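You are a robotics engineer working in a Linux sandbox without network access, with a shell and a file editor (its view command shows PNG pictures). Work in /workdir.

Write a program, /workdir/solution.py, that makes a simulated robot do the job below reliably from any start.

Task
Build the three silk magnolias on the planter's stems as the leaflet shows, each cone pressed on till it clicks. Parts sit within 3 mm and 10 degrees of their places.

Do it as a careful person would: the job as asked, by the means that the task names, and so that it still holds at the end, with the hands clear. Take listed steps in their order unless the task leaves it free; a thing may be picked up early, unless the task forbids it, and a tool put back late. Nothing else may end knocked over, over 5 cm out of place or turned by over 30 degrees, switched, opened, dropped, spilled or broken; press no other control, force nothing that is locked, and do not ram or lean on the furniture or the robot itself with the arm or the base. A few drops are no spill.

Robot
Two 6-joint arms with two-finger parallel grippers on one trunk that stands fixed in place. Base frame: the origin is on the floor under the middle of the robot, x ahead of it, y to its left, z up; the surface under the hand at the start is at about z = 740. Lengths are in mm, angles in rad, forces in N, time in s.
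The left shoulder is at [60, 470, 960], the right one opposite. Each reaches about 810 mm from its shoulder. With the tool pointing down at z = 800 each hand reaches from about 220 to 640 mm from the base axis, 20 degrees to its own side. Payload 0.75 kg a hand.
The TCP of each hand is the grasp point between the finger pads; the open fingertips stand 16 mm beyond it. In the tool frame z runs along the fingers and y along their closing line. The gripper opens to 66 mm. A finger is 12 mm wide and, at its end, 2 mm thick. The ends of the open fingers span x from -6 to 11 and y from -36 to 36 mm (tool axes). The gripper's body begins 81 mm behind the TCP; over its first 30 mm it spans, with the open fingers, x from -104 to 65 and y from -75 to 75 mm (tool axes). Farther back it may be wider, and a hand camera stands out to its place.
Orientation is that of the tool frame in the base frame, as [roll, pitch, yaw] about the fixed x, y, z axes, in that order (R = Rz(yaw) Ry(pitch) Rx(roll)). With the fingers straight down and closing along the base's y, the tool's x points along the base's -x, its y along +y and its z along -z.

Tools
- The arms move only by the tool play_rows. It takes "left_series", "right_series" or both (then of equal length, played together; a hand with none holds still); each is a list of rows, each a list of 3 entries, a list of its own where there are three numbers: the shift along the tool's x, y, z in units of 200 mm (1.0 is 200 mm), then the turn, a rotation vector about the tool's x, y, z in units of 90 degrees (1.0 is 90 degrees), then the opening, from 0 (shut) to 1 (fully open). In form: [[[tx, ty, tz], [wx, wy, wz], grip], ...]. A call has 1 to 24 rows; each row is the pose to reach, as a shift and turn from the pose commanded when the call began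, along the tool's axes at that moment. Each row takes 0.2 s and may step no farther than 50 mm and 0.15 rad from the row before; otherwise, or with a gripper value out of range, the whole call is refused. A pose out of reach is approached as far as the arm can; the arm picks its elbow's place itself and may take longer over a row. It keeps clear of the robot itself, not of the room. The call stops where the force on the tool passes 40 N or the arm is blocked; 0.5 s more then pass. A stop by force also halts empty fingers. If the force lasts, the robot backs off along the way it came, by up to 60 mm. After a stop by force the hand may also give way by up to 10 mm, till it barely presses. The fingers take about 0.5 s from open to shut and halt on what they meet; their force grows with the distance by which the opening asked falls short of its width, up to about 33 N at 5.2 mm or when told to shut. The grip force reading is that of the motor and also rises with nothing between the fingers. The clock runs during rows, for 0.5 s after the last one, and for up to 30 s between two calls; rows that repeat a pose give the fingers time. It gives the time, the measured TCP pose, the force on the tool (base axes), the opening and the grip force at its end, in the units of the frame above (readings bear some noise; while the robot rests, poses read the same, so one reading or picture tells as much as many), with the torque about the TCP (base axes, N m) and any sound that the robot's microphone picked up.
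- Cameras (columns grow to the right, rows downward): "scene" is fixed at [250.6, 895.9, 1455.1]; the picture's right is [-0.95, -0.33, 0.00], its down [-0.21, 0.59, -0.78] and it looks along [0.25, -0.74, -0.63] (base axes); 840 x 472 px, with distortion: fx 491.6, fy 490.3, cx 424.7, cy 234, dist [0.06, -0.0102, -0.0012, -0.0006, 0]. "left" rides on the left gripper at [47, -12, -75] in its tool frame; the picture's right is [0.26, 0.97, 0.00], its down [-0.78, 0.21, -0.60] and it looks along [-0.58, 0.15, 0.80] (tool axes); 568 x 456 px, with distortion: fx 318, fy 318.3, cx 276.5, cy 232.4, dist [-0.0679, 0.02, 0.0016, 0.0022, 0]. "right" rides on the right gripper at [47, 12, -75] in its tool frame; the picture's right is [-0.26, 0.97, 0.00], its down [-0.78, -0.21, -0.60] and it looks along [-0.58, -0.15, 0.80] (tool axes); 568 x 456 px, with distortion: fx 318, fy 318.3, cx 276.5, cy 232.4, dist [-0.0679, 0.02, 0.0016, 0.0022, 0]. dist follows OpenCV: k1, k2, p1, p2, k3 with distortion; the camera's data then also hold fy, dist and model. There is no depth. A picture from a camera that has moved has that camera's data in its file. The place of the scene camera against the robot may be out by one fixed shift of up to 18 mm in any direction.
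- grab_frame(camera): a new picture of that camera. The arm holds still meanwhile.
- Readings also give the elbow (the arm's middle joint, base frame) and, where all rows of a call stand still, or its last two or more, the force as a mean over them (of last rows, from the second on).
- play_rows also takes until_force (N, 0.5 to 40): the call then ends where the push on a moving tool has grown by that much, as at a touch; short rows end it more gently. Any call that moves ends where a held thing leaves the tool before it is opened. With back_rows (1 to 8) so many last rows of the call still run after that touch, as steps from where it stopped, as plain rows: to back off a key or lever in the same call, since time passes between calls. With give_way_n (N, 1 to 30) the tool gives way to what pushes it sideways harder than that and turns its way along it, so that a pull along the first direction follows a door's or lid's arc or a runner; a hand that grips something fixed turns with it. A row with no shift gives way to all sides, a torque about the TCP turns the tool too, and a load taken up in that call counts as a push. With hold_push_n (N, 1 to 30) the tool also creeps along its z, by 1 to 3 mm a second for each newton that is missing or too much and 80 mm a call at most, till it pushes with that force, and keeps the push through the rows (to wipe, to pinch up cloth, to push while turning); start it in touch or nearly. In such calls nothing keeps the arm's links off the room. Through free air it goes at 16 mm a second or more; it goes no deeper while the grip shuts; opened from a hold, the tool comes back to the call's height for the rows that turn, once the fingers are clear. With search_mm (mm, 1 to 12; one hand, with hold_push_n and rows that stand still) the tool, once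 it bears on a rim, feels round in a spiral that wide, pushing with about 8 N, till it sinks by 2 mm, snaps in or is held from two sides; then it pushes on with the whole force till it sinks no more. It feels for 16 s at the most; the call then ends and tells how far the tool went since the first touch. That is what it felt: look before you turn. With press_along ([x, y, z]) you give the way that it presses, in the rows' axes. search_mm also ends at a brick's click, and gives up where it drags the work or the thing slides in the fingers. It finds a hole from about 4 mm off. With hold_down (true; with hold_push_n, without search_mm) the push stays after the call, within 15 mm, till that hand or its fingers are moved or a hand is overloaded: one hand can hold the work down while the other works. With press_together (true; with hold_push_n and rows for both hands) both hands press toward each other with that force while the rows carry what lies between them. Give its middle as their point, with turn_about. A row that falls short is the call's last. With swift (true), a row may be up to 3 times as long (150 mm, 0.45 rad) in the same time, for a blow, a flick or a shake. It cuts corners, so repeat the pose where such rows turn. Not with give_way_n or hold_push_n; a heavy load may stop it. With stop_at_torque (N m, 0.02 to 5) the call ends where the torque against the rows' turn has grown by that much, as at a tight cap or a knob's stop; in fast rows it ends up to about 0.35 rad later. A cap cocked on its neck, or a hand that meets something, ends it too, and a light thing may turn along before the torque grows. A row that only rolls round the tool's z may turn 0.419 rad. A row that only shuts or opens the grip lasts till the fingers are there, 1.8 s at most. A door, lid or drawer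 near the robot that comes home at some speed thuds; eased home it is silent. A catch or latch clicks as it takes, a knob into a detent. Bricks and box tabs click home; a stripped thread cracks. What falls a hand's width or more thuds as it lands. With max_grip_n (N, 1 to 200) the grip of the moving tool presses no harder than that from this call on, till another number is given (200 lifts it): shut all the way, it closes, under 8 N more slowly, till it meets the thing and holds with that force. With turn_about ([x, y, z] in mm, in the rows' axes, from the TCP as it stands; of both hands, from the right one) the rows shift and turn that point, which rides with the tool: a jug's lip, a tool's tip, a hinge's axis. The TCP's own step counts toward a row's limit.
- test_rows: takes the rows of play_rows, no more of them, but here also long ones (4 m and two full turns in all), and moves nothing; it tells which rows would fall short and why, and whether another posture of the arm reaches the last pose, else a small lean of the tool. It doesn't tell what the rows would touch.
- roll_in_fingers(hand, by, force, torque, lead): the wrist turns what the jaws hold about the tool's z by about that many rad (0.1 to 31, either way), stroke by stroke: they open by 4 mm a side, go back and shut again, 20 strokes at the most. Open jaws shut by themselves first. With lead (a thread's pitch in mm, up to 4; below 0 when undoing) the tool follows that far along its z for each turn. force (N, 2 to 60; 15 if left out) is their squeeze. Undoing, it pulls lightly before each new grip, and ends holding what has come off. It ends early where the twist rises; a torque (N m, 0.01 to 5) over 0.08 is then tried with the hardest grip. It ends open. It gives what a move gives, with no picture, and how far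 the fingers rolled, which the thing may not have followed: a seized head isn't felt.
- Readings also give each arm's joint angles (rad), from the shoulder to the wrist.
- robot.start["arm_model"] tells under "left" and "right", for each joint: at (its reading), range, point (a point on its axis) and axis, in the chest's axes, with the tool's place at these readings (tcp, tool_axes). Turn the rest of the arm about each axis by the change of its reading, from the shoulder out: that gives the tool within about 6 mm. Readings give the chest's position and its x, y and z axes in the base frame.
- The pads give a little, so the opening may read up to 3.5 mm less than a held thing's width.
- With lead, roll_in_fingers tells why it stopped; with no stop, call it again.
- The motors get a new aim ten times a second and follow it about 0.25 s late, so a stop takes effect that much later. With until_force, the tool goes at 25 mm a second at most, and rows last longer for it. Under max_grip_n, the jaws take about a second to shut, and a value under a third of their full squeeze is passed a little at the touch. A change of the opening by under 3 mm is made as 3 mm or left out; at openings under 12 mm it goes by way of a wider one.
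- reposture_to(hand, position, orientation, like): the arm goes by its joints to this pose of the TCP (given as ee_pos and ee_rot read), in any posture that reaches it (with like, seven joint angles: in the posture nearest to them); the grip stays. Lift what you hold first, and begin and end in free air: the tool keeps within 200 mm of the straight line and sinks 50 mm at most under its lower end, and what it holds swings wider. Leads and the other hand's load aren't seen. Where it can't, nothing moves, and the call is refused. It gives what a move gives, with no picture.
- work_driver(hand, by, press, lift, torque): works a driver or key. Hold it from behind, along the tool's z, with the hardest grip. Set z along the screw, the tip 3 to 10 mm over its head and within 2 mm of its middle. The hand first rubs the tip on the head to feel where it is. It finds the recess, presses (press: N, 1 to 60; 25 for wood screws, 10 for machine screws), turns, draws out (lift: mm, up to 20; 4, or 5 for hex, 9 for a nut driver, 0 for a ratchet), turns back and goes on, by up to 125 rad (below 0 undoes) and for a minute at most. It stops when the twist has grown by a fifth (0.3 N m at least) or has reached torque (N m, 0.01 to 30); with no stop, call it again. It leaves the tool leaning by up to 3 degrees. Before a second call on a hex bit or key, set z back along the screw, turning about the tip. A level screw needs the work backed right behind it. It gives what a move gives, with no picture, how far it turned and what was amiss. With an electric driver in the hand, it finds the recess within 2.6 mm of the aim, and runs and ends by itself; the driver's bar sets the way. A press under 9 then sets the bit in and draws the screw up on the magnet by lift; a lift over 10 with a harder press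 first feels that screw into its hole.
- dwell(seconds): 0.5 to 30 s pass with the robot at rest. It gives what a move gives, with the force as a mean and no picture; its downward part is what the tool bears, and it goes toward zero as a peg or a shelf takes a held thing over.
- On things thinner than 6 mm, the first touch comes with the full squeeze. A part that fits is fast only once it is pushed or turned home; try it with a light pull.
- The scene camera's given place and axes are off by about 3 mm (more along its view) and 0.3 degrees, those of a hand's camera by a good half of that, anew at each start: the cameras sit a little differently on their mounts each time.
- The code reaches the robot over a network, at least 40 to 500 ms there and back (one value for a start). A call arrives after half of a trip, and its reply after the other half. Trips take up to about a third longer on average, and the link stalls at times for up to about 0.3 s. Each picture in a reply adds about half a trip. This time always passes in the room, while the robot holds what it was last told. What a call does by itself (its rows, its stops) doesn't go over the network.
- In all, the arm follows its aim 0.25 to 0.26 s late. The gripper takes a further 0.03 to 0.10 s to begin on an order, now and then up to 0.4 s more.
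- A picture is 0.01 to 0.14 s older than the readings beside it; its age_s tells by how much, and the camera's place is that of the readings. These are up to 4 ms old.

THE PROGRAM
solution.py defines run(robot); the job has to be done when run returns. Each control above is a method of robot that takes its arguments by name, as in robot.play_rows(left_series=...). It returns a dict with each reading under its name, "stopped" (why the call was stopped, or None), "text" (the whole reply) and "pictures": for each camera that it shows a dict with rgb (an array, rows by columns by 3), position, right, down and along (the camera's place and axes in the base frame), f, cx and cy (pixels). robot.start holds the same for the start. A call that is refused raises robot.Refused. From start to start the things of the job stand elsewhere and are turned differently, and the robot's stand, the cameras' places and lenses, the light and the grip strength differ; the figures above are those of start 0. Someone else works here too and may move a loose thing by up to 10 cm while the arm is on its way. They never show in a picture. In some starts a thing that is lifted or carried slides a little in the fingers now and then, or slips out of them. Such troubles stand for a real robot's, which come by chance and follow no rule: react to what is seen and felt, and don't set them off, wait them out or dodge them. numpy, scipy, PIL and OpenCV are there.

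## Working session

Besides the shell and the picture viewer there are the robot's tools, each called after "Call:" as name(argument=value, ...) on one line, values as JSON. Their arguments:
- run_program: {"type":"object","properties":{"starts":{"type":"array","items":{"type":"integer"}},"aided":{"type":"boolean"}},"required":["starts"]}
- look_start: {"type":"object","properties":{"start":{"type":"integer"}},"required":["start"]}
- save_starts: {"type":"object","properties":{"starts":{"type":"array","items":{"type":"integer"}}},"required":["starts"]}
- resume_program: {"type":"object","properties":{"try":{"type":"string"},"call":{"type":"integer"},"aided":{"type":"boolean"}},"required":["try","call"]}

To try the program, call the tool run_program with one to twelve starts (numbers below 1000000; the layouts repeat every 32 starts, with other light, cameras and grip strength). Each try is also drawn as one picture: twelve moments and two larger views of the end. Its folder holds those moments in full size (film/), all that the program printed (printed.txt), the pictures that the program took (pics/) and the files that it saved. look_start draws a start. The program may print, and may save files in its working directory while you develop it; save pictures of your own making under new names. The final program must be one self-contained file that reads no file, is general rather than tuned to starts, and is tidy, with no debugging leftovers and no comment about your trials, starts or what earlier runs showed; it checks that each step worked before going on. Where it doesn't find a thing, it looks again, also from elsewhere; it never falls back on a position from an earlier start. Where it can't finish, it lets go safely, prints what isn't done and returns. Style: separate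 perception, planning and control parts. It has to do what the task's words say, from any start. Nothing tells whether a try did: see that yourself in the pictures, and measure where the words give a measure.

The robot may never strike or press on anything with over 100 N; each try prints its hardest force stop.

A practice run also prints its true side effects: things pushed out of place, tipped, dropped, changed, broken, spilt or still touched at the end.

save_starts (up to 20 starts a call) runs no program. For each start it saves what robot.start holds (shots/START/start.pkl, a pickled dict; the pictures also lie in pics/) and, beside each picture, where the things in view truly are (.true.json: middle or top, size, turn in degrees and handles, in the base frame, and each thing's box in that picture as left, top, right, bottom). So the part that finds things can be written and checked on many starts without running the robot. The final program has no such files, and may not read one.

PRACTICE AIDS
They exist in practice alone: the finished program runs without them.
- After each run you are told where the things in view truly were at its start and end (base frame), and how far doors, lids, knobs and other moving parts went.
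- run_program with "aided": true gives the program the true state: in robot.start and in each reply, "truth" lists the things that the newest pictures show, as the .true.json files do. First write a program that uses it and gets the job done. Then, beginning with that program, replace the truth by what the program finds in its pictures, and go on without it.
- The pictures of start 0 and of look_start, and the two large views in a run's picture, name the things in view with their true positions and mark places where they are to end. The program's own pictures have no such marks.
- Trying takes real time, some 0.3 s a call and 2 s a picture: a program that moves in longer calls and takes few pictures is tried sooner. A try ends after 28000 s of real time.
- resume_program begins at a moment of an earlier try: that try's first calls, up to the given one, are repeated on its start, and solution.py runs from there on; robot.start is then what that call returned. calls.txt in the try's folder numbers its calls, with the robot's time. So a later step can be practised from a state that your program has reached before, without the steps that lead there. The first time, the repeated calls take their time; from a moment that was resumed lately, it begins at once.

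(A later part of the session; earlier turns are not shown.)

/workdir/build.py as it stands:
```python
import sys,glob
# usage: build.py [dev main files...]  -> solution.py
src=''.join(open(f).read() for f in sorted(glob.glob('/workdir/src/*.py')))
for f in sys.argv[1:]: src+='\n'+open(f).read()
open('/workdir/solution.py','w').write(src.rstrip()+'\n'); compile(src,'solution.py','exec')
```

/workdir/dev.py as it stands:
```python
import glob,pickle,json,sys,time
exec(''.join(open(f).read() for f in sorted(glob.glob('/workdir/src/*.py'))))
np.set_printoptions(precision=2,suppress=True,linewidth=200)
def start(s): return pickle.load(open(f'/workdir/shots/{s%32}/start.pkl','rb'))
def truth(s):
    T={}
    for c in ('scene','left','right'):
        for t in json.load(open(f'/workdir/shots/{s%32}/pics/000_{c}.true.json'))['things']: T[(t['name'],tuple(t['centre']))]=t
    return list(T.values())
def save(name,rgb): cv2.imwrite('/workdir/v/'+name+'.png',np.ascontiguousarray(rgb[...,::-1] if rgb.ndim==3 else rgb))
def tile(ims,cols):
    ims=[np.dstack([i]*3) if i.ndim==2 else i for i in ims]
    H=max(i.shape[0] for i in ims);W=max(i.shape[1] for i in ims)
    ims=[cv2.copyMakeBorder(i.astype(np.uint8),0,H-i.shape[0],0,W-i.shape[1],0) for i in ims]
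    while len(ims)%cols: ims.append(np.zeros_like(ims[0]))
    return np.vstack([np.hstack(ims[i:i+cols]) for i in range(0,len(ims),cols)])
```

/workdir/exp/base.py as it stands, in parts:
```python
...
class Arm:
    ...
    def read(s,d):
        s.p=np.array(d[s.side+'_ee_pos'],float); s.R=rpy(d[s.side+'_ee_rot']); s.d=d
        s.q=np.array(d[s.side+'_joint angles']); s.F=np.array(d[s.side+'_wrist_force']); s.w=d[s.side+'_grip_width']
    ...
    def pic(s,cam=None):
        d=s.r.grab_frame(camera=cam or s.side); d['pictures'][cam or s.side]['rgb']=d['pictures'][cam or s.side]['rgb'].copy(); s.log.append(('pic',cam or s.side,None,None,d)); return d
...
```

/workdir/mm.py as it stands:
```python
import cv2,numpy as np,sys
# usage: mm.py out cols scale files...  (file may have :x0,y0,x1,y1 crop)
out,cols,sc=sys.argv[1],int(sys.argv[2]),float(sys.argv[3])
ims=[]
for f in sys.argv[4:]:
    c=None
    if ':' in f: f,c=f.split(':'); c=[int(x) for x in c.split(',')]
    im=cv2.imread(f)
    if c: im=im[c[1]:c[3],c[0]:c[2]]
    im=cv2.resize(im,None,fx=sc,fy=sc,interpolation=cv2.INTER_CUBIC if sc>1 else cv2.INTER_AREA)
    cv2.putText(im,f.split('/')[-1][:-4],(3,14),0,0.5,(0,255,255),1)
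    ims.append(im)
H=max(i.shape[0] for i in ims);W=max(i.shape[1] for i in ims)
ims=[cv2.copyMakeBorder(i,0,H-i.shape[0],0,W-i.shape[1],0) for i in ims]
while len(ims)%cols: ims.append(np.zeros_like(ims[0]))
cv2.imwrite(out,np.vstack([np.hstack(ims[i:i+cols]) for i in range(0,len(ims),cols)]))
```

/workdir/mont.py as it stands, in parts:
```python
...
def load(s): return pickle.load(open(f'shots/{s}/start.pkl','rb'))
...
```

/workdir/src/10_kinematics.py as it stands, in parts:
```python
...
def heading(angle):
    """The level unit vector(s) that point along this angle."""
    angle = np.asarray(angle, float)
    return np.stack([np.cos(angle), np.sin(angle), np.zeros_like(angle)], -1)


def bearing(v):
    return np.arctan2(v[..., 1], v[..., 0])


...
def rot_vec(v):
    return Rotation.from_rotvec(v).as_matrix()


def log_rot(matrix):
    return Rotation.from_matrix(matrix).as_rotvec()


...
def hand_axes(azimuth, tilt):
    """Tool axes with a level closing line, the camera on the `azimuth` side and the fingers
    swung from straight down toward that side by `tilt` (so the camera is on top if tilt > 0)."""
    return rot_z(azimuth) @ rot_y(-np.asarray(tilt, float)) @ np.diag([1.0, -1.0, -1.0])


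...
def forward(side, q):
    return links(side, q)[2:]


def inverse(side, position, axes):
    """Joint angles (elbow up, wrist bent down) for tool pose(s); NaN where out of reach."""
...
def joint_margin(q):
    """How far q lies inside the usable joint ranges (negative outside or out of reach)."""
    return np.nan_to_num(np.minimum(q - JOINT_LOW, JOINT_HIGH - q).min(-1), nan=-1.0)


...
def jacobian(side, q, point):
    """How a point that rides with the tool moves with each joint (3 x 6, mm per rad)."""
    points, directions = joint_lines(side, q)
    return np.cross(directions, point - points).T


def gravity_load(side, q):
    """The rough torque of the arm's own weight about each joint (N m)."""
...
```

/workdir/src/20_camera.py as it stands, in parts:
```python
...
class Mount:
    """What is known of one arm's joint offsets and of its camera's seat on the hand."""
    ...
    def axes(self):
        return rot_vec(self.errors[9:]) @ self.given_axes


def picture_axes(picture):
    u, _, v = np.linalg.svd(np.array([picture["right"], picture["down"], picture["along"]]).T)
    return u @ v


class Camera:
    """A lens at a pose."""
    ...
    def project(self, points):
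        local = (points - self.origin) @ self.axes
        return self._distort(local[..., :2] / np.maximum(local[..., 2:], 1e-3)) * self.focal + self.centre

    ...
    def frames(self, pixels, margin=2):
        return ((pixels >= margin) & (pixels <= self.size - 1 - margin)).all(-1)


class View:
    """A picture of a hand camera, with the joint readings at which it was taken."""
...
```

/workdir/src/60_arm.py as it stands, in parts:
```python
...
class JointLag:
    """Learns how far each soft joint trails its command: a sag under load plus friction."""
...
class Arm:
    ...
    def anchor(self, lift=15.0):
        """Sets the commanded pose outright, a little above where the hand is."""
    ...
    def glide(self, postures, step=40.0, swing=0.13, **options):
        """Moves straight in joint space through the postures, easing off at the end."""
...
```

```bash
cd /workdir; cat > t6.py <<'E'
exec(open('dev.py').read())
SG={'left':np.array([-1,1,1,-1,1,-1.]),'right':np.ones(6)}
def cmp(side,d,pic=None):
    q=np.delete(d[side+'_joint angles'],2)*SG[side]; p,R=forward(side,q); R2=Rotation.from_euler('xyz',d[side+'_ee_rot']).as_matrix()
    out=[R.T@(d[side+'_ee_pos']-p),log_rot(R.T@R2)*1000]
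    if pic: out+=[R.T@(pic['position']-p),log_rot(R.T@picture_axes(pic))*1000]
    return np.concatenate(out)
for side in SIDES:
    A=np.array([cmp(side,start(s),start(s)['pictures'][side]) for s in range(32)]); print(side,A.mean(0),'\n   sd',A.std(0))
    print(np.array([start(s)[side+'_ee_pos'] for s in range(32)]).std(0))
for run,side in (('010_start27','right'),('007_start27','right'),('007_start27','left'),('004_start0','left')):
    L=pickle.load(open(f'runs/{run}/log.pkl','rb'))
    A=np.array([cmp(side,e[4]) for e in L if e[0]=='go' and e[1]==side]); print(run,side,len(A),A.mean(0),A.std(0))
for s in (0,27): print({k:v for k,v in start(s)['arm_model']['left'].items()})
E
python3 t6.py
```

```text
left [  -0.17    0.07    0.02   -0.06   -0.84   -0.92   47.02  -12.47  -75.39 -544.38 -419.13 1262.88] 
   sd [0.2  0.25 0.28 1.03 0.84 1.03 0.6  0.74 0.26 1.28 1.57 1.27]
[30.07 55.05 35.21]
right [  -0.1     0.      0.15    0.31   -0.62    0.41   47.11   12.56  -75.9  -448.56 -583.28 1759.32] 
   sd [0.27 0.25 0.25 1.05 1.12 1.05 0.26 0.24 0.23 1.47 1.36 1.17]
[46.16 70.85 35.97]
010_start27 right 189 [-0.05 -0.07  0.08  0.2  -0.62  0.89] [0.34 0.37 0.35 0.97 1.16 0.99]
007_start27 right 31 [-0.13  0.02  0.02  0.03 -0.84  0.85] [0.24 0.26 0.29 0.98 0.94 1.16]
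007_start27 left 27 [-0.18 -0.1  -0.04 -0.01 -1.33 -0.95] [0.25 0.21 0.21 0.8  0.81 0.97]
004_start0 left 13 [-0.14  0.08 -0.    0.52 -0.78 -1.25] [0.18 0.18 0.27 0.67 0.91 0.63]
{'at': [0.92398, 0.36634, 0.0, 1.24459, -0.0014, 1.54427, 0.91996], 'range': [[-3.05433, 3.05433], [-1.81514, 1.22173], [0.0, 0.0], [0.03491, 3.10669], [-3.05433, 3.05433], [-1.8326, 2.19911], [-3.05433, 3.05433]], 'point': [[60.0, 470.0, -48.1], [60.0, 470.0, 0.0], [60.0, 470.0, 0.0], [158.3, 339.9, 258.8], [278.7, 180.4, 250.7], [338.9, 100.7, 246.7], [338.2, 101.9, 142.0]], 'axis': [[0.0, 0.0, -1.0], [0.798, 0.6027, 0.0], [0.0, 0.0, 0.0], [0.798, 0.6027, 0.0], [-0.6022, 0.7974, 0.0401], [0.798, 0.6026, 0.0014], [0.0071, -0.0117, 0.9999]], 'slides': [False, False, False, False, False, False, False], 'tcp': [337.6, 103.0, 47.0], 'tool_axes': [[-1.0, 0.0032, 0.0064], [0.0033, 0.9999, 0.0117], [-0.0063, 0.0117, -0.9999]]}
{'at': [0.70197, 0.11222, 0.0, 1.63468, 0.00175, 1.41092, 0.699], 'range': [[-3.05433, 3.05433], [-1.81514, 1.22173], [0.0, 0.0], [0.03491, 3.10669], [-3.05433, 3.05433], [-1.8326, 2.19911], [-3.05433, 3.05433]], 'point': [[60.0, 470.0, -48.1], [60.0, 470.0, 0.0], [60.0, 470.0, 0.0], [130.8, 410.1, 291.4], [281.2, 282.9, 256.4], [356.3, 219.3, 238.9], [354.9, 220.3, 134.1]], 'axis': [[0.0, 0.0, -1.0], [0.6458, 0.7635, 0.0], [0.0, 0.0, 0.0], [0.6458, 0.7635, 0.0], [-0.7517, 0.6358, 0.1752], [0.6455, 0.7637, -0.0018], [0.0136, -0.0092, 0.9999]], 'slides': [False, False, False, False, False, False, False], 'tcp': [353.7, 221.2, 39.1], 'tool_axes': [[-0.9999, 0.0019, 0.0129], [0.002, 1.0, 0.0092], [-0.0128, 0.0092, -0.9999]]}
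```

```bash
cd /workdir; cat > t7.py <<'E'
exec(open('dev.py').read())
rng=np.random.default_rng(0); side='right'; st=start(0); pic=st['pictures'][side]; m=Mount(side,st)
free=~ndimage.binary_dilation(np.load('v/mask_right.npy'),iterations=6)
def cam(q): p,R=forward(side,q); return Camera(pic,p+R@m.place,R@m.axes)
def vis(c,P):
    uv=c.project(P); ok=c.frames(uv,8)&((P-c.origin)@c.axes[:,2]>50); i=np.clip(uv,0,[567,455]).astype(int); d=np.linalg.norm(P-c.origin,axis=1)
    return ok&free[i[:,1],i[:,0]]&((c.origin[2]-P[:,2])/d>0.66)&(d<520),d
gx,gy=np.meshgrid(np.arange(260,790,25.),np.arange(-470,130,25.)); G=np.c_[gx.ravel(),gy.ravel(),np.full(gx.size,750)]
G=G[np.hypot(G[:,0]-60,G[:,1]+470)<800]
LM=[np.array([[t['centre'][0],sg*t['centre'][1],752] for t in truth(s) if t['name'][:4] in('leaf','wide','narr','stam')],float) for s in (0,3,7,12,15,21) for sg in (1,-1)]
def info(q,P):
    c=cam(q); ok,d=vis(c,P); n=len(P); H=np.zeros((12+2*n,)*2); p,R=forward(side,q)
    for k in np.nonzero(ok&(d<480))[0]:
        D=np.array([(c.project(P[k]+e*.01)-c.project(P[k]))/.01 for e in np.eye(3)]).T
        J=np.zeros((2,12+2*n)); J[:,:6]=-D@jacobian(side,q,P[k]); J[:,6:9]=-D@R; J[:,9:12]=-D@np.cross(R.T,P[k]-c.origin).T; J[:,12+2*k:14+2*k]=D[:,:2]
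        H+=J.T@J/0.3**2
    return H
work=[]
while len(work)<30:
    p=np.array([rng.uniform(300,650),rng.uniform(-400,100),rng.choice([760,760,930])]); az=bearing(p-SHOULDER[side])+rng.uniform(-1,1); q=inverse(side,p,hand_axes(az,rng.uniform(0.2,0.7)))
    if joint_margin(q)>0: 
        pp,R=forward(side,q); J=np.zeros((3,12)); J[:,:6]=jacobian(side,q,pp); J[:,0]=0; work.append(J)
W=sum(J.T@J for J in work)/len(work)
C=[]
while len(C)<700:
    r=rng.integers(30,70)*10; a=rng.integers(-2,14)*5; z=rng.choice([1020,1050,1080]); rel=rng.integers(-11,13)*15; t=rng.integers(-5,6)*10
    p=SHOULDER[side]+r*heading(deg(a)); p[2]=z; R=hand_axes(deg(a+rel),deg(t)); q=inverse(side,p,R)
    if joint_margin(q)<0.05: continue
    pts=p+np.array([[0,33,16],[0,-33,16],[-104,20,-81],[-104,-20,-81],[65,75,-81],[65,-75,-81],[-35,75,-81],[-35,-75,-81],[0,0,-200]])@R.T
    if pts[:,2].min()<1000 or pts[:,0].min()<190 or pts[:,1].max()>90: continue
    v,d=vis(cam(q),G)
    if v.mean()<0.15: continue
    C.append(((int(r),int(a),int(z),int(rel),int(t)),q,v,[info(q,P) for P in LM]))
def score(S,show=False):
    cov=sum(C[i][2].astype(int) for i in S); e=[]
    for k,P in enumerate(LM):
        H=sum(C[i][3][k] for i in S)+np.diag(np.r_[1/np.array([.003]+[.04]*5+[1.5]*3+[.004]*3)**2,np.full(2*len(P),1e-4)])
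        e.append(np.trace(np.linalg.inv(H)[:12,:12]@W))
    Q=np.array([C[i][1] for i in S]); o=np.argsort(Q[:,5]); Q=Q[o]; trav=np.abs(np.diff(Q,axis=0)*[2,2,2,1,1,1]).max(1).sum()
    if show: print('cov0 %.3f cov1 %.3f cov2 %.3f err'%((cov<1).mean(),(cov<2).mean(),(cov<3).mean()),np.sqrt(e),trav,[C[S[i]][0] for i in o]); print(Q)
    return 30*(cov<1).mean()+6*(cov<2).mean()+2*(cov<3).mean()+np.mean(np.sqrt(e))*2+0.08*trav
S=list(rng.integers(0,len(C),9)); best=score(S)
for it in range(9000):
    T=S.copy(); T[rng.integers(9)]=rng.integers(len(C)); s=score(T)
    if s<best: S,best=T,s
score(S,True)
E
time python3 t7.py
```

```text
cov0 0.000 cov1 0.000 cov2 0.037 err [0.67 0.61 0.61 0.56 0.52 0.62 0.63 0.59 0.63 0.55 0.59 0.49] 7.692726320495373 [(370, 15, 1020, -30, 40), (560, 55, 1020, -45, 40), (470, 35, 1020, -60, 30), (540, 15, 1020, -75, 30), (500, 25, 1050, -90, 30), (530, 35, 1020, -135, 0), (550, 30, 1050, 165, -20), (510, 20, 1020, 105, 20), (590, 45, 1020, 45, 30)]
[[ 0.5  -0.26  2.14 -0.65  0.83 -2.03]
 [ 1.15  0.43  1.25 -0.64  1.11 -1.98]
 [ 0.81  0.25  1.46 -0.52  1.29 -1.78]
 [ 0.45  0.63  0.86 -0.52  1.6  -1.68]
 [ 0.63  0.57  0.85 -0.53  1.8  -1.47]
 [ 0.61  0.69  0.65  0.    1.8  -0.79]
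 [ 0.56  0.46  0.99 -0.1   1.35  0.3 ]
 [ 0.22  0.69  0.7   0.34  1.87  1.27]
 [ 0.65  0.63  0.85  0.42  1.34  2.19]]
real	0m23.170s
user	0m22.988s
sys	0m0.312s
```

```bash
cd /workdir; cat > exp/rec.py <<'E'
import pickle as _pickle
np.set_printoptions(precision=2,suppress=True,linewidth=200)
class Rec:
    """dev only: logs every call"""
    def __init__(s,robot): s._r=robot; s.start=robot.start; s.Refused=robot.Refused; s.log=[('start',{},robot.start)]
    def __getattr__(s,name):
        f=getattr(s._r,name)
        def g(**k):
            d=f(**k); s.log.append((name,k,d)); return d
        return g
    def dump(s): _pickle.dump(s.log,open('log.pkl','wb'))
def run(robot):
    r=Rec(robot)
    try: main(r)
    finally: r.dump()
E
cat > exp/e8.py <<'E'
SURVEY=((370,15,1020,-30,40),(560,55,1020,-45,40),(470,35,1020,-60,30),(540,15,1020,-75,30),(500,25,1050,-90,30),(530,35,1020,-135,0),(550,30,1050,165,-20),(510,20,1020,105,20),(590,45,1020,45,30))
def post(side,r,a,z,rel,t):
    s=1 if side=='right' else -1
    p=SHOULDER[side]+r*heading(deg(s*a)); p[2]=z
    return inverse(side,p,hand_axes(deg(s*(a+rel)),deg(t)))
def main(robot):
    arms={s:Arm(robot,s,Mount(s,robot.start)) for s in SIDES}
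    T=[t for t in robot.start['truth'] if t['name']=='stem planter']
    for s in SIDES:
        arms[s].anchor(); arms[s].glide([post(s,300,5,1070,-120,-25)],step=110,swing=0.35,swift=True)
    robot.grab_frame(camera='scene')
    lagd=[]
    for s in SIDES:
        A=arms[s]
        def go(q):
            A.glide([q],step=70,swing=0.22,swift=True,rest=1); e=A.q-q; r=A.reading.copy(); robot.grab_frame(camera=s)
            lagd.append((s,q,e,A.command-A.reading,A.direction.copy(),gravity_load(s,q)))
        for x in SURVEY: go(post(s,*x))
        if T:
            c=np.array(T[0]['centre']); u=heading(deg(T[0]['yaw']))
            for k in (-1,0,1):
                P=c+u*k*122; P[2]=1005 if k==0 else 990
                a=bearing(P-SHOULDER[s]); sg=1 if s=='right' else -1
                for rel,back,sidew in ((25,25,35),(25,25,-35),(10,60,0)):
                    for t in range(20,50,5):
                        az=a+sg*deg(rel); q=inverse(s,P-heading(az)*back+heading(az+np.pi/2)*sidew,hand_axes(az,deg(t)))
                        if joint_margin(q)>0: go(q); break
        A.glide([post(s,400,25,1080,-120,-25),post(s,300,5,1070,-120,-25)],step=110,swing=0.35,swift=True); robot.grab_frame(camera=s)
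    _pickle.dump(lagd,open('lag.pkl','wb'))
    print('err rms',np.sqrt(np.mean([d[2]**2 for d in lagd],0))*1000)
E
python3 build.py exp/rec.py exp/e8.py
```

```text
(no output)
```

Call:
run_program(starts=[0,5,13,19], aided=true)

```text
start 0: the program ran to its end; ended at 88 s after 63 calls; force stops 0; side effects: none; picture: runs/012_start0/film.png
truly, at the start (base frame, mm): stem planter middle [612.0, 124.0, 847.0], turned 97.0 degrees; leaf pair middle [519.0, 245.0, 746.0], turned 89.0 degrees; wide petal ring middle [421.0, 450.0, 751.0], turned -94.0 degrees; narrow petal ring middle [391.0, -268.0, 756.0], turned -82.0 degrees; stamen ring middle [437.0, 128.0, 745.0], turned -171.0 degrees; leaf pair middle [590.0, -90.0, 746.0], turned -35.0 degrees; wide petal ring middle [369.0, 283.0, 751.0], turned 62.0 degrees; narrow petal ring middle [495.0, -246.0, 756.0], turned -7.0 degrees; stamen ring middle [398.0, 0.0, 745.0], turned -30.0 degrees; leaf pair middle [714.0, -250.0, 746.0], turned -125.0 degrees; wide petal ring middle [588.0, 424.0, 751.0], turned -160.0 degrees; narrow petal ring middle [399.0, -101.0, 756.0], turned -52.0 degrees; stamen ring middle [508.0, 130.0, 745.0], turned -80.0 degrees; flower cone middle [394.0, -187.0, 748.0], turned 179.0 degrees; flower cone middle [394.0, 140.0, 748.0], turned -50.0 degrees; flower cone middle [302.0, -269.0, 748.0], turned 89.0 degrees
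truly, at the end (base frame, mm): stem planter middle [612.0, 124.0, 847.0], turned 97.0 degrees; leaf pair middle [519.0, 245.0, 746.0], turned 89.0 degrees; wide petal ring middle [421.0, 450.0, 751.0], turned -94.0 degrees; narrow petal ring middle [391.0, -268.0, 756.0], turned -82.0 degrees; stamen ring middle [437.0, 128.0, 745.0], turned -171.0 degrees; leaf pair middle [590.0, -90.0, 746.0], turned -35.0 degrees; wide petal ring middle [369.0, 283.0, 751.0], turned 62.0 degrees; narrow petal ring middle [495.0, -246.0, 756.0], turned -7.0 degrees; leaf pair middle [714.0, -250.0, 746.0], turned -125.0 degrees; wide petal ring middle [588.0, 424.0, 751.0], turned -160.0 degrees; narrow petal ring middle [399.0, -101.0, 756.0], turned -52.0 degrees; stamen ring middle [508.0, 130.0, 745.0], turned -80.0 degrees; flower cone middle [394.0, -187.0, 748.0], turned 179.0 degrees; flower cone middle [394.0, 140.0, 748.0], turned -50.0 degrees; flower cone middle [302.0, -269.0, 748.0], turned 89.0 degrees; folded green t-shirt middle [420.0, 635.0, 771.0], turned -89.0 degrees
err rms [1.45 4.15 7.73 3.58 5.07 3.96]

start 5: the program ran to its end; ended at 80 s after 71 calls; force stops 0; side effects: none; picture: runs/012_start5/film.png
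truly, at the start (base frame, mm): stem planter middle [520.0, 71.0, 847.0], turned -1.0 degrees; leaf pair middle [634.0, 276.0, 746.0], turned -113.0 degrees; wide petal ring middle [315.0, 432.0, 751.0], turned -146.0 degrees; narrow petal ring middle [319.0, -288.0, 756.0], turned -147.0 degrees; stamen ring middle [567.0, 178.0, 745.0], turned 83.0 degrees; leaf pair middle [597.0, -226.0, 746.0], turned 83.0 degrees; wide petal ring middle [350.0, 275.0, 751.0], turned -88.0 degrees; narrow petal ring middle [478.0, -218.0, 756.0], turned -95.0 degrees; stamen ring middle [545.0, 282.0, 745.0], turned 4.0 degrees; leaf pair middle [489.0, -311.0, 746.0], turned 161.0 degrees; wide petal ring middle [490.0, 424.0, 751.0], turned -101.0 degrees; narrow petal ring middle [354.0, -173.0, 756.0], turned -169.0 degrees; stamen ring middle [471.0, -18.0, 745.0], turned -51.0 degrees; flower cone middle [530.0, -10.0, 748.0], turned 156.0 degrees; flower cone middle [318.0, -79.0, 748.0], turned 107.0 degrees; flower cone middle [483.0, 189.0, 748.0], turned -39.0 degrees
truly, at the end (base frame, mm): stem planter middle [520.0, 71.0, 847.0], turned -1.0 degrees; leaf pair middle [634.0, 276.0, 746.0], turned -113.0 degrees; wide petal ring middle [315.0, 432.0, 751.0], turned -146.0 degrees; narrow petal ring middle [319.0, -288.0, 756.0], turned -147.0 degrees; stamen ring middle [567.0, 178.0, 745.0], turned 83.0 degrees; leaf pair middle [597.0, -226.0, 746.0], turned 83.0 degrees; wide petal ring middle [350.0, 275.0, 751.0], turned -88.0 degrees; narrow petal ring middle [478.0, -218.0, 756.0], turned -95.0 degrees; stamen ring middle [545.0, 282.0, 745.0], turned 4.0 degrees; leaf pair middle [489.0, -311.0, 746.0], turned 161.0 degrees; wide petal ring middle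 [490.0, 424.0, 751.0], turned -101.0 degrees; narrow petal ring middle [354.0, -173.0, 756.0], turned -169.0 degrees; stamen ring middle [471.0, -18.0, 745.0], turned -51.0 degrees; flower cone middle [530.0, -10.0, 748.0], turned 156.0 degrees; flower cone middle [318.0, -79.0, 748.0], turned 107.0 degrees; flower cone middle [483.0, 189.0, 748.0], turned -39.0 degrees
err rms [2.28 6.8  8.85 2.92 5.21 4.34]

start 13: the program ran to its end; ended at 92 s after 69 calls; force stops 0; side effects: none; picture: runs/012_start13/film.png
truly, at the start (base frame, mm): stem planter middle [550.0, 125.0, 847.0], turned -93.0 degrees; leaf pair middle [681.0, 291.0, 746.0], turned -37.0 degrees; wide petal ring middle [461.0, 478.0, 751.0], turned -101.0 degrees; narrow petal ring middle [434.0, -226.0, 756.0], turned -55.0 degrees; stamen ring middle [348.0, 460.0, 745.0], turned 64.0 degrees; leaf pair middle [537.0, -105.0, 746.0], turned 23.0 degrees; wide petal ring middle [371.0, 328.0, 751.0], turned -99.0 degrees; narrow petal ring middle [557.0, -200.0, 756.0], turned -180.0 degrees; stamen ring middle [404.0, 98.0, 745.0], turned -88.0 degrees; leaf pair middle [711.0, -271.0, 746.0], turned -140.0 degrees; wide petal ring middle [634.0, 466.0, 751.0], turned -180.0 degrees; narrow petal ring middle [367.0, -37.0, 756.0], turned 49.0 degrees; stamen ring middle [425.0, 211.0, 745.0], turned -57.0 degrees; flower cone middle [669.0, 119.0, 748.0], turned -101.0 degrees; flower cone middle [665.0, 193.0, 748.0], turned 142.0 degrees; flower cone middle [449.0, 41.0, 748.0], turned -66.0 degrees
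truly, at the end (base frame, mm): stem planter middle [550.0, 125.0, 847.0], turned -93.0 degrees; leaf pair middle [681.0, 291.0, 746.0], turned -37.0 degrees; wide petal ring middle [461.0, 478.0, 751.0], turned -101.0 degrees; narrow petal ring middle [434.0, -226.0, 756.0], turned -55.0 degrees; stamen ring middle [348.0, 460.0, 745.0], turned 64.0 degrees; leaf pair middle [537.0, -105.0, 746.0], turned 23.0 degrees; wide petal ring middle [371.0, 328.0, 751.0], turned -99.0 degrees; narrow petal ring middle [557.0, -200.0, 756.0], turned -180.0 degrees; stamen ring middle [404.0, 98.0, 745.0], turned -88.0 degrees; leaf pair middle [711.0, -271.0, 746.0], turned -140.0 degrees; wide petal ring middle [634.0, 466.0, 751.0], turned -180.0 degrees; narrow petal ring middle [367.0, -37.0, 756.0], turned 49.0 degrees; stamen ring middle [425.0, 211.0, 745.0], turned -57.0 degrees; flower cone middle [669.0, 119.0, 748.0], turned -101.0 degrees; flower cone middle [665.0, 193.0, 748.0], turned 142.0 degrees; flower cone middle [449.0, 41.0, 748.0], turned -66.0 degrees
err rms [1.39 3.58 6.02 3.45 4.63 3.62]

start 19: the program ran to its end; ended at 117 s after 75 calls; force stops 0; side effects: none; picture: runs/012_start19/film.png
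truly, at the start (base frame, mm): stem planter middle [443.0, 90.0, 847.0], turned 71.0 degrees; leaf pair middle [657.0, 321.0, 746.0], turned -106.0 degrees; wide petal ring middle [372.0, 491.0, 751.0], turned -100.0 degrees; narrow petal ring middle [494.0, -128.0, 756.0], turned -115.0 degrees; stamen ring middle [271.0, 367.0, 745.0], turned 13.0 degrees; leaf pair middle [609.0, 23.0, 746.0], turned -128.0 degrees; wide petal ring middle [400.0, 351.0, 751.0], turned -2.0 degrees; narrow petal ring middle [701.0, -158.0, 756.0], turned 101.0 degrees; stamen ring middle [296.0, 108.0, 745.0], turned 1.0 degrees; leaf pair middle [478.0, -249.0, 746.0], turned 43.0 degrees; wide petal ring middle [595.0, 485.0, 751.0], turned -73.0 degrees; narrow petal ring middle [347.0, -192.0, 756.0], turned 14.0 degrees; stamen ring middle [302.0, 261.0, 745.0], turned 164.0 degrees; flower cone middle [615.0, 218.0, 748.0], turned 137.0 degrees; flower cone middle [314.0, 333.0, 748.0], turned -61.0 degrees; flower cone middle [582.0, 116.0, 748.0], turned -140.0 degrees
truly, at the end (base frame, mm): stem planter middle [443.0, 90.0, 847.0], turned 71.0 degrees; leaf pair middle [657.0, 321.0, 746.0], turned -106.0 degrees; wide petal ring middle [372.0, 491.0, 751.0], turned -100.0 degrees; narrow petal ring middle [494.0, -128.0, 756.0], turned -115.0 degrees; stamen ring middle [271.0, 367.0, 745.0], turned 13.0 degrees; leaf pair middle [609.0, 23.0, 746.0], turned -128.0 degrees; wide petal ring middle [400.0, 351.0, 751.0], turned -2.0 degrees; narrow petal ring middle [701.0, -158.0, 756.0], turned 101.0 degrees; stamen ring middle [296.0, 108.0, 745.0], turned 1.0 degrees; leaf pair middle [478.0, -249.0, 746.0], turned 43.0 degrees; wide petal ring middle [595.0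, 485.0, 751.0], turned -73.0 degrees; narrow petal ring middle [347.0, -192.0, 756.0], turned 14.0 degrees; stamen ring middle [302.0, 261.0, 745.0], turned 164.0 degrees; flower cone middle [615.0, 218.0, 748.0], turned 137.0 degrees; flower cone middle [314.0, 333.0, 748.0], turned -61.0 degrees; flower cone middle [582.0, 116.0, 748.0], turned -140.0 degrees
err rms [1.31 3.94 8.29 3.34 5.87 2.86]
```

```bash
cd /workdir; python3 mm.py v/m.png 5 0.66 $(ls runs/012_start13/pics/*.png | grep -v 000_ | grep -v scene | head -20)
```

```text
(no output)
```

View /workdir/v/m.png

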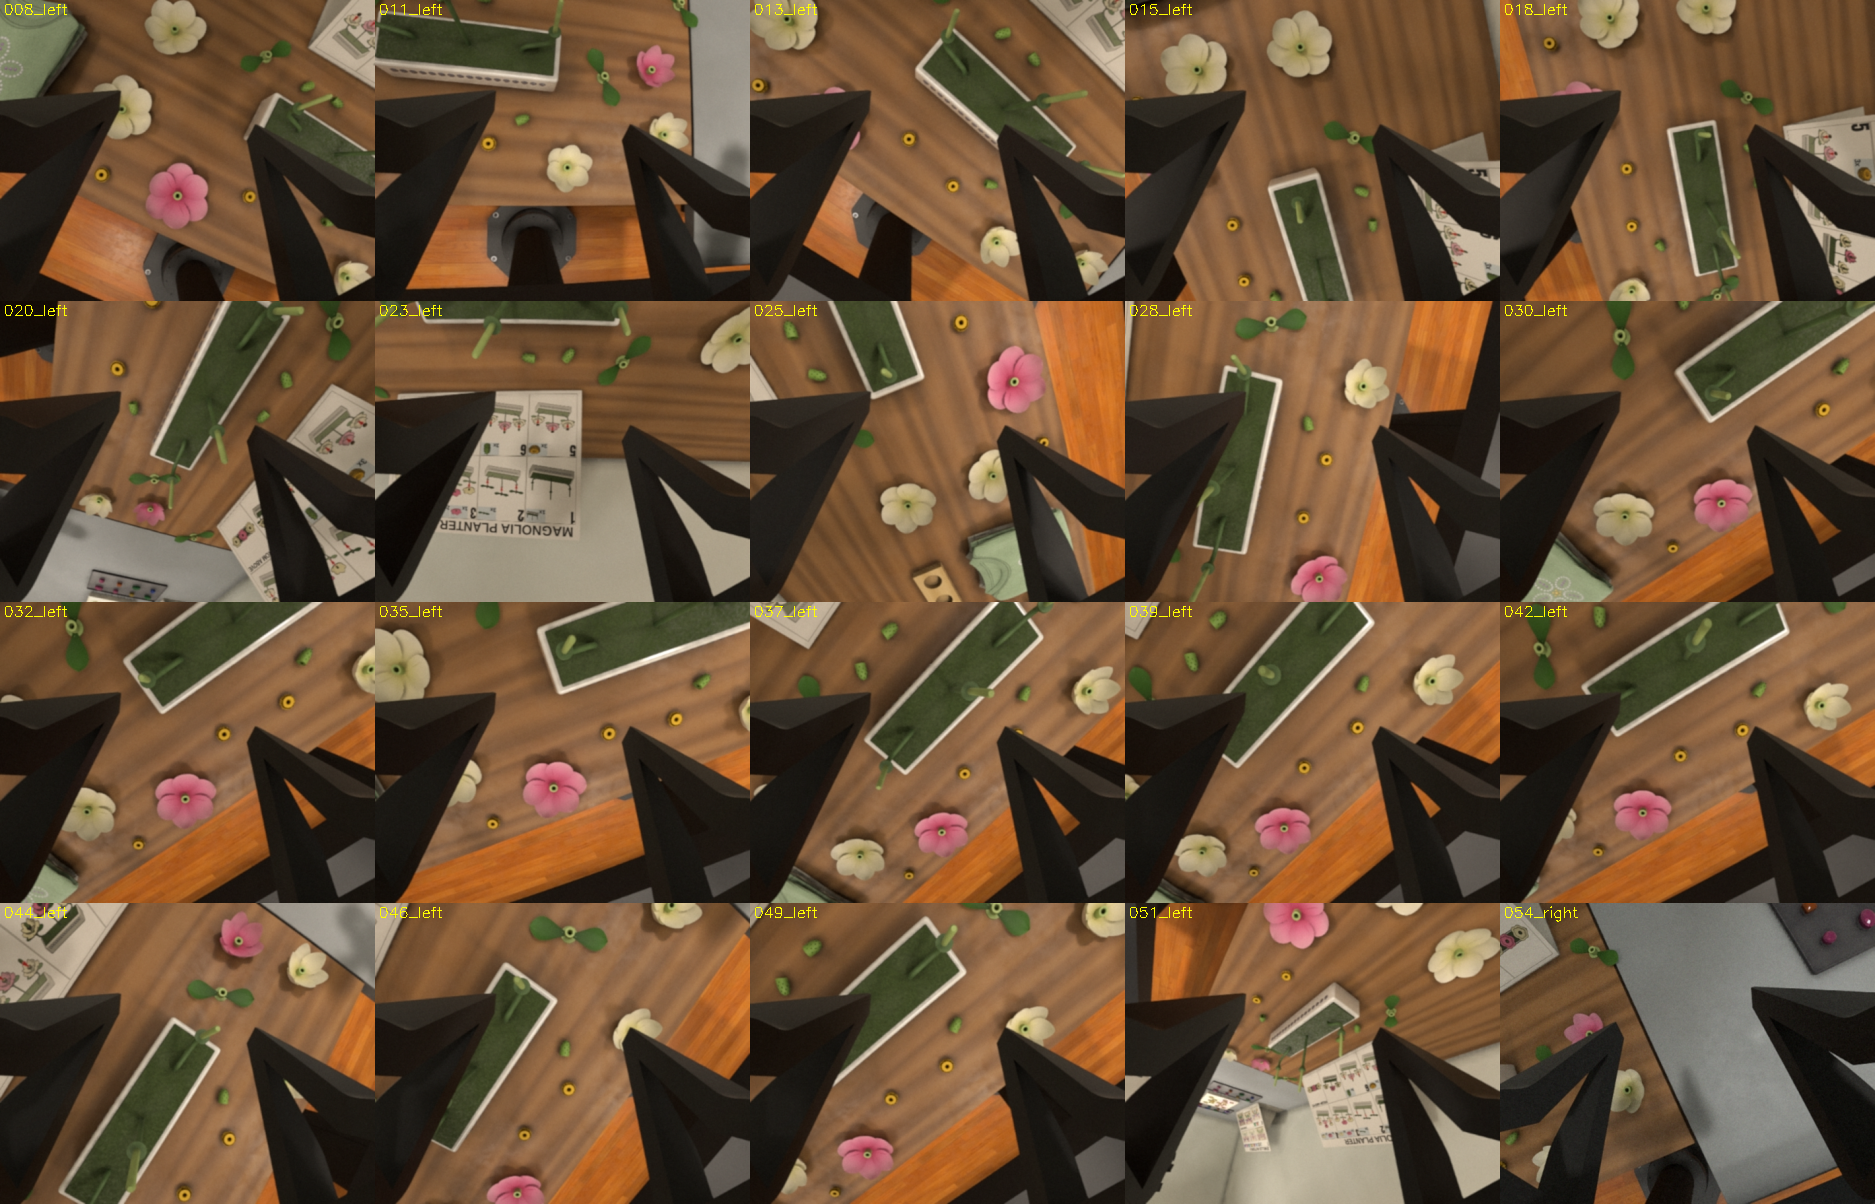

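```bash
cd /workdir; cat > t8.py <<'E'
exec(open('dev.py').read())
rows=[];ims=[]
for s in range(32):
    st=start(s)
    for side in SIDES:
        rgb=st['pictures'][side]['rgb']; l=np.log(cv2.GaussianBlur(rgb.astype(np.float32),(0,0),1)+6); a=l[...,0]-l[...,1]; b=l[...,2]-l[...,1]
        m=(a>0.15)&(b<-0.1)&(rgb.max(2)>55)&~np.load(f'v/mask_{side}.npy')
        H,xa,xb=np.histogram2d(a[m],b[m],[np.arange(0,1,.01),np.arange(-1.2,0,.01)]); H=ndimage.gaussian_filter(H,2); i,j=np.unravel_index(H.argmax(),H.shape)
        w=m&(abs(a-xa[i])<.05)&(abs(b-xb[j])<.05)
        noise=np.median(abs(rgb[...,1].astype(float)-cv2.medianBlur(rgb[...,1].copy(),3))[w]); 
        rows.append((xa[i],xb[j],np.median(rgb[...,1][w]),w.mean(),np.std((rgb[...,1].astype(float)-cv2.GaussianBlur(rgb[...,1].astype(float),(0,0),1))[w])))
        if side=='right': ims.append(cv2.resize(rgb,None,fx=.41,fy=.41,interpolation=cv2.INTER_AREA))
rows=np.array(rows); print(rows.min(0),rows.mean(0),rows.max(0),rows.std(0))
save('m',tile(ims,8))
E
python3 t8.py
```

```text
[ 0.15 -0.51 54.    0.03  0.81] [ 0.3  -0.4  80.17  0.25  1.29] [  0.39  -0.29 104.     0.35   2.22] [ 0.04  0.04 10.44  0.05  0.33]
```

View /workdir/v/m.png

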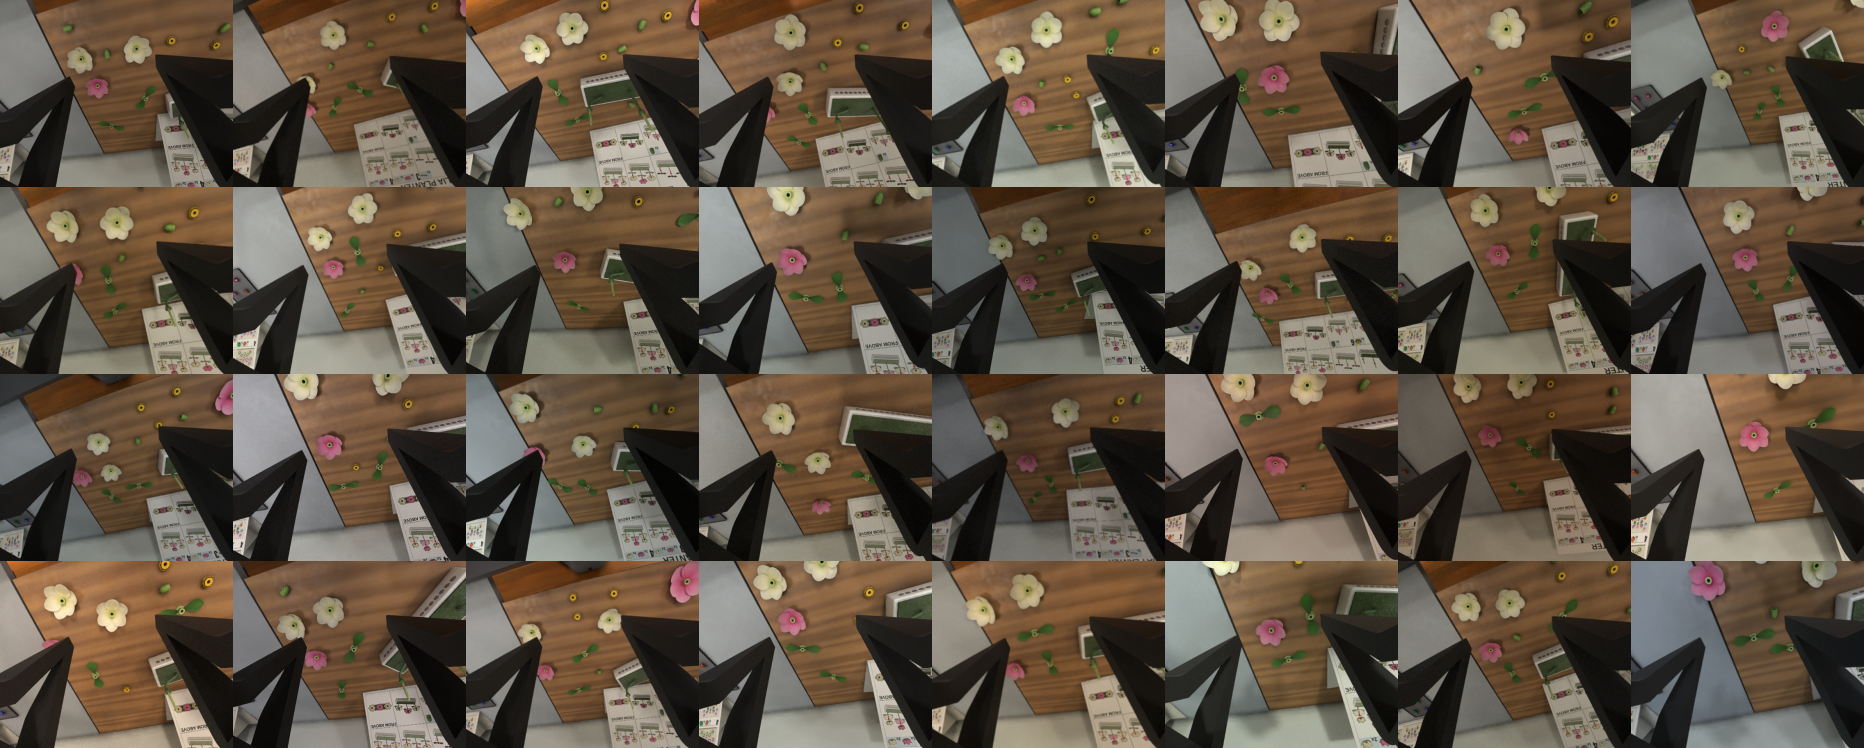

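```bash
cd /workdir; cat > t9.py <<'E'
exec(open('dev.py').read())
def load(run):
    L=pickle.load(open(glob.glob(f'runs/{run}*/log.pkl')[0],'rb')); M={s:Mount(s,L[0][2]) for s in SIDES}; V=[];pairs={s:[] for s in SIDES}
    for n,k,d in L:
        if n in('play_rows','start'): last=d
        if n=='grab_frame' and k['camera']!='scene':
            s=k['camera']; V.append(View(d['pictures'][s],M[s],66)); e=dict(last); e['pictures']=d['pictures']; m=Mount(s,e); pairs[s].append(np.r_[m.given_place,log_rot(m.given_axes)*1000])
    return L,M,V,pairs
for r in ('012_start0','012_start5','012_start13','012_start19'):
    L,M,V,pairs=load(r)
    for s in SIDES: print(r,s,np.median(pairs[s],0),np.std(pairs[s],0))
    D=pickle.load(open(f'runs/{r}/lag.pkl','rb'))
    for s in SIDES:
        E=np.array([d[2:] for d in D if d[0]==s]); out=[]
        for j in range(6):
            y=E[:,1,j]*1000; d=E[:,2,j]; t=E[:,3,j]; A=np.c_[t,d*(1+JointLag.FRICTION_GROWTH[j]*abs(t))] if j in (1,2) else d[:,None]
            x=np.linalg.lstsq(A,y,rcond=None)[0]; out.append(f'{x} sd {np.std(A@x-y):.1f}')
        print('    ',' | '.join(out))
print(np.c_[E[:,1,1]*1000,E[:,2,1],E[:,3,1],E[:,1,2]*1000,E[:,2,2],E[:,3,2]])
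E
python3 t9.py
```

```text
012_start0 left [  47.73  -12.63  -75.11 -544.45 -419.57 1263.83] [0.57 0.57 0.32 1.44 0.98 0.82]
012_start0 right [  47.44   12.54  -75.98 -448.39 -582.35 1760.1 ] [0.29 0.17 0.18 1.7  1.34 1.17]
     [2.96] sd 1.5 | [-2.72  7.03] sd 3.7 | [-2.    2.39] sd 6.6 | [2.34] sd 3.4 | [0.58] sd 4.6 | [2.89] sd 3.9
     [2.68] sd 0.8 | [-2.85  5.99] sd 2.8 | [-1.76  2.62] sd 5.3 | [2.72] sd 3.9 | [3.12] sd 4.5 | [3.14] sd 3.2
012_start5 left [  46.62  -12.32  -75.72 -543.31 -417.67 1264.86] [0.46 0.5  0.19 1.53 1.17 0.88]
012_start5 right [  47.38   12.45  -75.89 -448.49 -581.84 1759.52] [0.25 0.2  0.16 1.77 0.94 0.69]
     [0.6] sd 2.2 | [-3.1   6.42] sd 5.0 | [-1.69  4.32] sd 7.5 | [3.2] sd 3.2 | [4.17] sd 4.5 | [2.84] sd 4.1
     [1.07] sd 1.8 | [-2.16  5.52] sd 6.4 | [-3.4   4.78] sd 7.5 | [3.94] sd 2.6 | [3.79] sd 5.3 | [1.73] sd 4.1
012_start13 left [  47.65  -12.22  -75.16 -543.74 -419.59 1264.03] [0.66 0.48 0.35 1.43 1.32 0.79]
012_start13 right [  47.29   12.51  -76.06 -448.14 -582.4  1759.84] [0.25 0.2  0.16 1.42 1.36 0.7 ]
     [1.96] sd 1.3 | [-2.77  6.53] sd 3.4 | [-2.4   4.89] sd 5.0 | [2.24] sd 3.5 | [3.69] sd 4.5 | [4.24] sd 3.0
     [2.03] sd 1.0 | [-3.01  6.06] sd 2.4 | [-2.    1.36] sd 3.6 | [1.74] sd 3.1 | [3.45] sd 4.1 | [3.52] sd 3.6
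012_start19 left [  47.51  -11.86  -75.37 -543.09 -418.66 1263.06] [0.68 0.68 0.32 1.33 1.11 0.67]
012_start19 right [  47.32   12.67  -76.28 -448.26 -582.17 1758.19] [0.35 0.19 0.19 1.14 0.92 0.72]
     [3.49] sd 1.1 | [-2.88  6.45] sd 3.6 | [-2.02  3.6 ] sd 6.0 | [1.79] sd 3.5 | [4.3] sd 4.4 | [2.59] sd 2.3
     [2.62] sd 1.3 | [-2.91  5.85] sd 3.6 | [-1.54  1.86] sd 7.6 | [2.74] sd 2.6 | [2.06] sd 6.8 | [2.45] sd 3.0
[[ -3.73   1.     3.21  -1.68   1.     3.57]
 [ -7.16   1.     7.1  -14.78  -1.     3.66]
 [-28.3   -1.     6.04  -2.85   1.     3.51]
 [-10.77   1.     7.76  -4.57  -1.     3.47]
 [-29.81  -1.     7.44 -12.26   1.     3.37]
 [ -8.51   1.     7.97  -7.85  -1.     3.43]
 [-34.78  -1.     7.3   -1.12   1.     3.74]
 [ -3.17   1.     7.87 -20.98  -1.     3.34]
 [-32.21  -1.     7.93 -11.25   1.     3.62]
 [-33.51  -1.     6.74   3.98   1.     3.58]
 [ -4.58   1.     7.37 -18.98  -1.     3.59]
 [-31.95  -1.     6.26   2.08   1.     3.57]
 [-15.61   1.     8.54   1.67  -1.     3.67]
 [-16.16   1.     8.83   2.92  -1.     3.74]
 [-42.66  -1.     8.23   4.76   1.     3.66]]
```

```bash
cd /workdir; cat > t9.py <<'E'
exec(open('dev.py').read())
for r in ('012_start0','012_start5','012_start13','012_start19','010_start27'):
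  L=pickle.load(open(f'runs/{r}/log.pkl','rb'))
  if len(L[0])==5: L=[({'go':'play_rows','pic':'grab_frame','start':'start'}[e[0]],{'camera':e[1]},e[4]) for e in L]
  for s in SIDES:
    A=[];b=[];c=[];Q=[]
    for n,k,d in L:
        if n in('play_rows','start'): last=d
        if n=='grab_frame' and k['camera']==s:
            pic=d['pictures'][s]; R=Rotation.from_euler('xyz',last[s+'_ee_rot']).as_matrix(); A.append(np.c_[R,np.eye(3)]); b.append(pic['position']-np.array(last[s+'_ee_pos']))
            m0=rot_vec(np.array([-543.7,-418.8,1264] if s=='left' else [-448.3,-582.2,1759.5])/1000); c.append(log_rot(picture_axes(pic)@(R@m0).T)*1000)
    if not A: continue
    A=np.vstack(A);b=np.concatenate(b);c=np.concatenate(c)
    x=np.linalg.lstsq(A,b,rcond=None)[0]; y=np.linalg.lstsq(A,c,rcond=None)[0]
    print(r,s,x,'res',(A@x-b).reshape(-1,3).std(0),'rot',y,(A@y-c).reshape(-1,3).std(0))
E
python3 t9.py
```

```text
012_start0 left [ 47.13 -12.61 -75.46   0.71  -0.59  -0.03] res [0.2  0.16 0.19] rot [-0.23  0.18 -0.33  1.16  1.14 -0.12] [0.57 0.54 0.61]
012_start0 right [ 47.18  12.5  -75.57   0.16  -0.1    0.49] res [0.09 0.16 0.16] rot [-0.07  0.38 -0.    1.32  1.    0.25] [0.67 0.67 1.1 ]
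012_start5 left [ 47.1  -12.5  -75.54  -0.55   0.47  -0.05] res [0.15 0.15 0.13] rot [-0.27  0.14  0.1  -1.29 -1.08 -0.54] [0.62 0.59 0.76]
012_start5 right [ 47.1   12.51 -75.33  -0.17   0.06   0.66] res [0.18 0.14 0.14] rot [-0.21  0.01  0.17 -1.41 -0.86  0.18] [0.48 0.63 0.69]
012_start13 left [ 47.19 -12.47 -75.68   0.33  -0.89  -0.19] res [0.21 0.19 0.18] rot [-0.51  0.06  1.32  1.24  0.23  1.57] [0.73 1.03 0.59]
012_start13 right [ 47.1   12.49 -75.53   0.07  -0.12   0.58] res [0.16 0.17 0.12] rot [-0.14  0.14 -0.23  1.6   0.07 -0.24] [0.56 0.41 0.79]
012_start19 left [ 47.3  -12.5  -75.76  -0.42  -0.97  -0.31] res [0.13 0.22 0.17] rot [-0.57 -0.1   0.17  0.12 -1.19  1.45] [0.64 0.64 0.77]
012_start19 right [ 47.21  12.56 -75.63  -0.05  -0.25   0.62] res [0.19 0.21 0.21] rot [ 0.15 -0.17  0.28  0.2  -1.05  1.45] [0.51 0.6  0.64]Traceback (most recent call last):
  File "/workdir/t9.py", line 4, in <module>
    if len(L[0])==5: L=[({'go':'play_rows','pic':'grab_frame','start':'start'}[e[0]],{'camera':e[1]},e[4]) for e in L]
                         ~~~~~~~~~~~~~~~~~~~~~~~~~~~~~~~~~~~~~~~~~~~~~~~~~~~~~^^^^^^
KeyError: 'mark'
```

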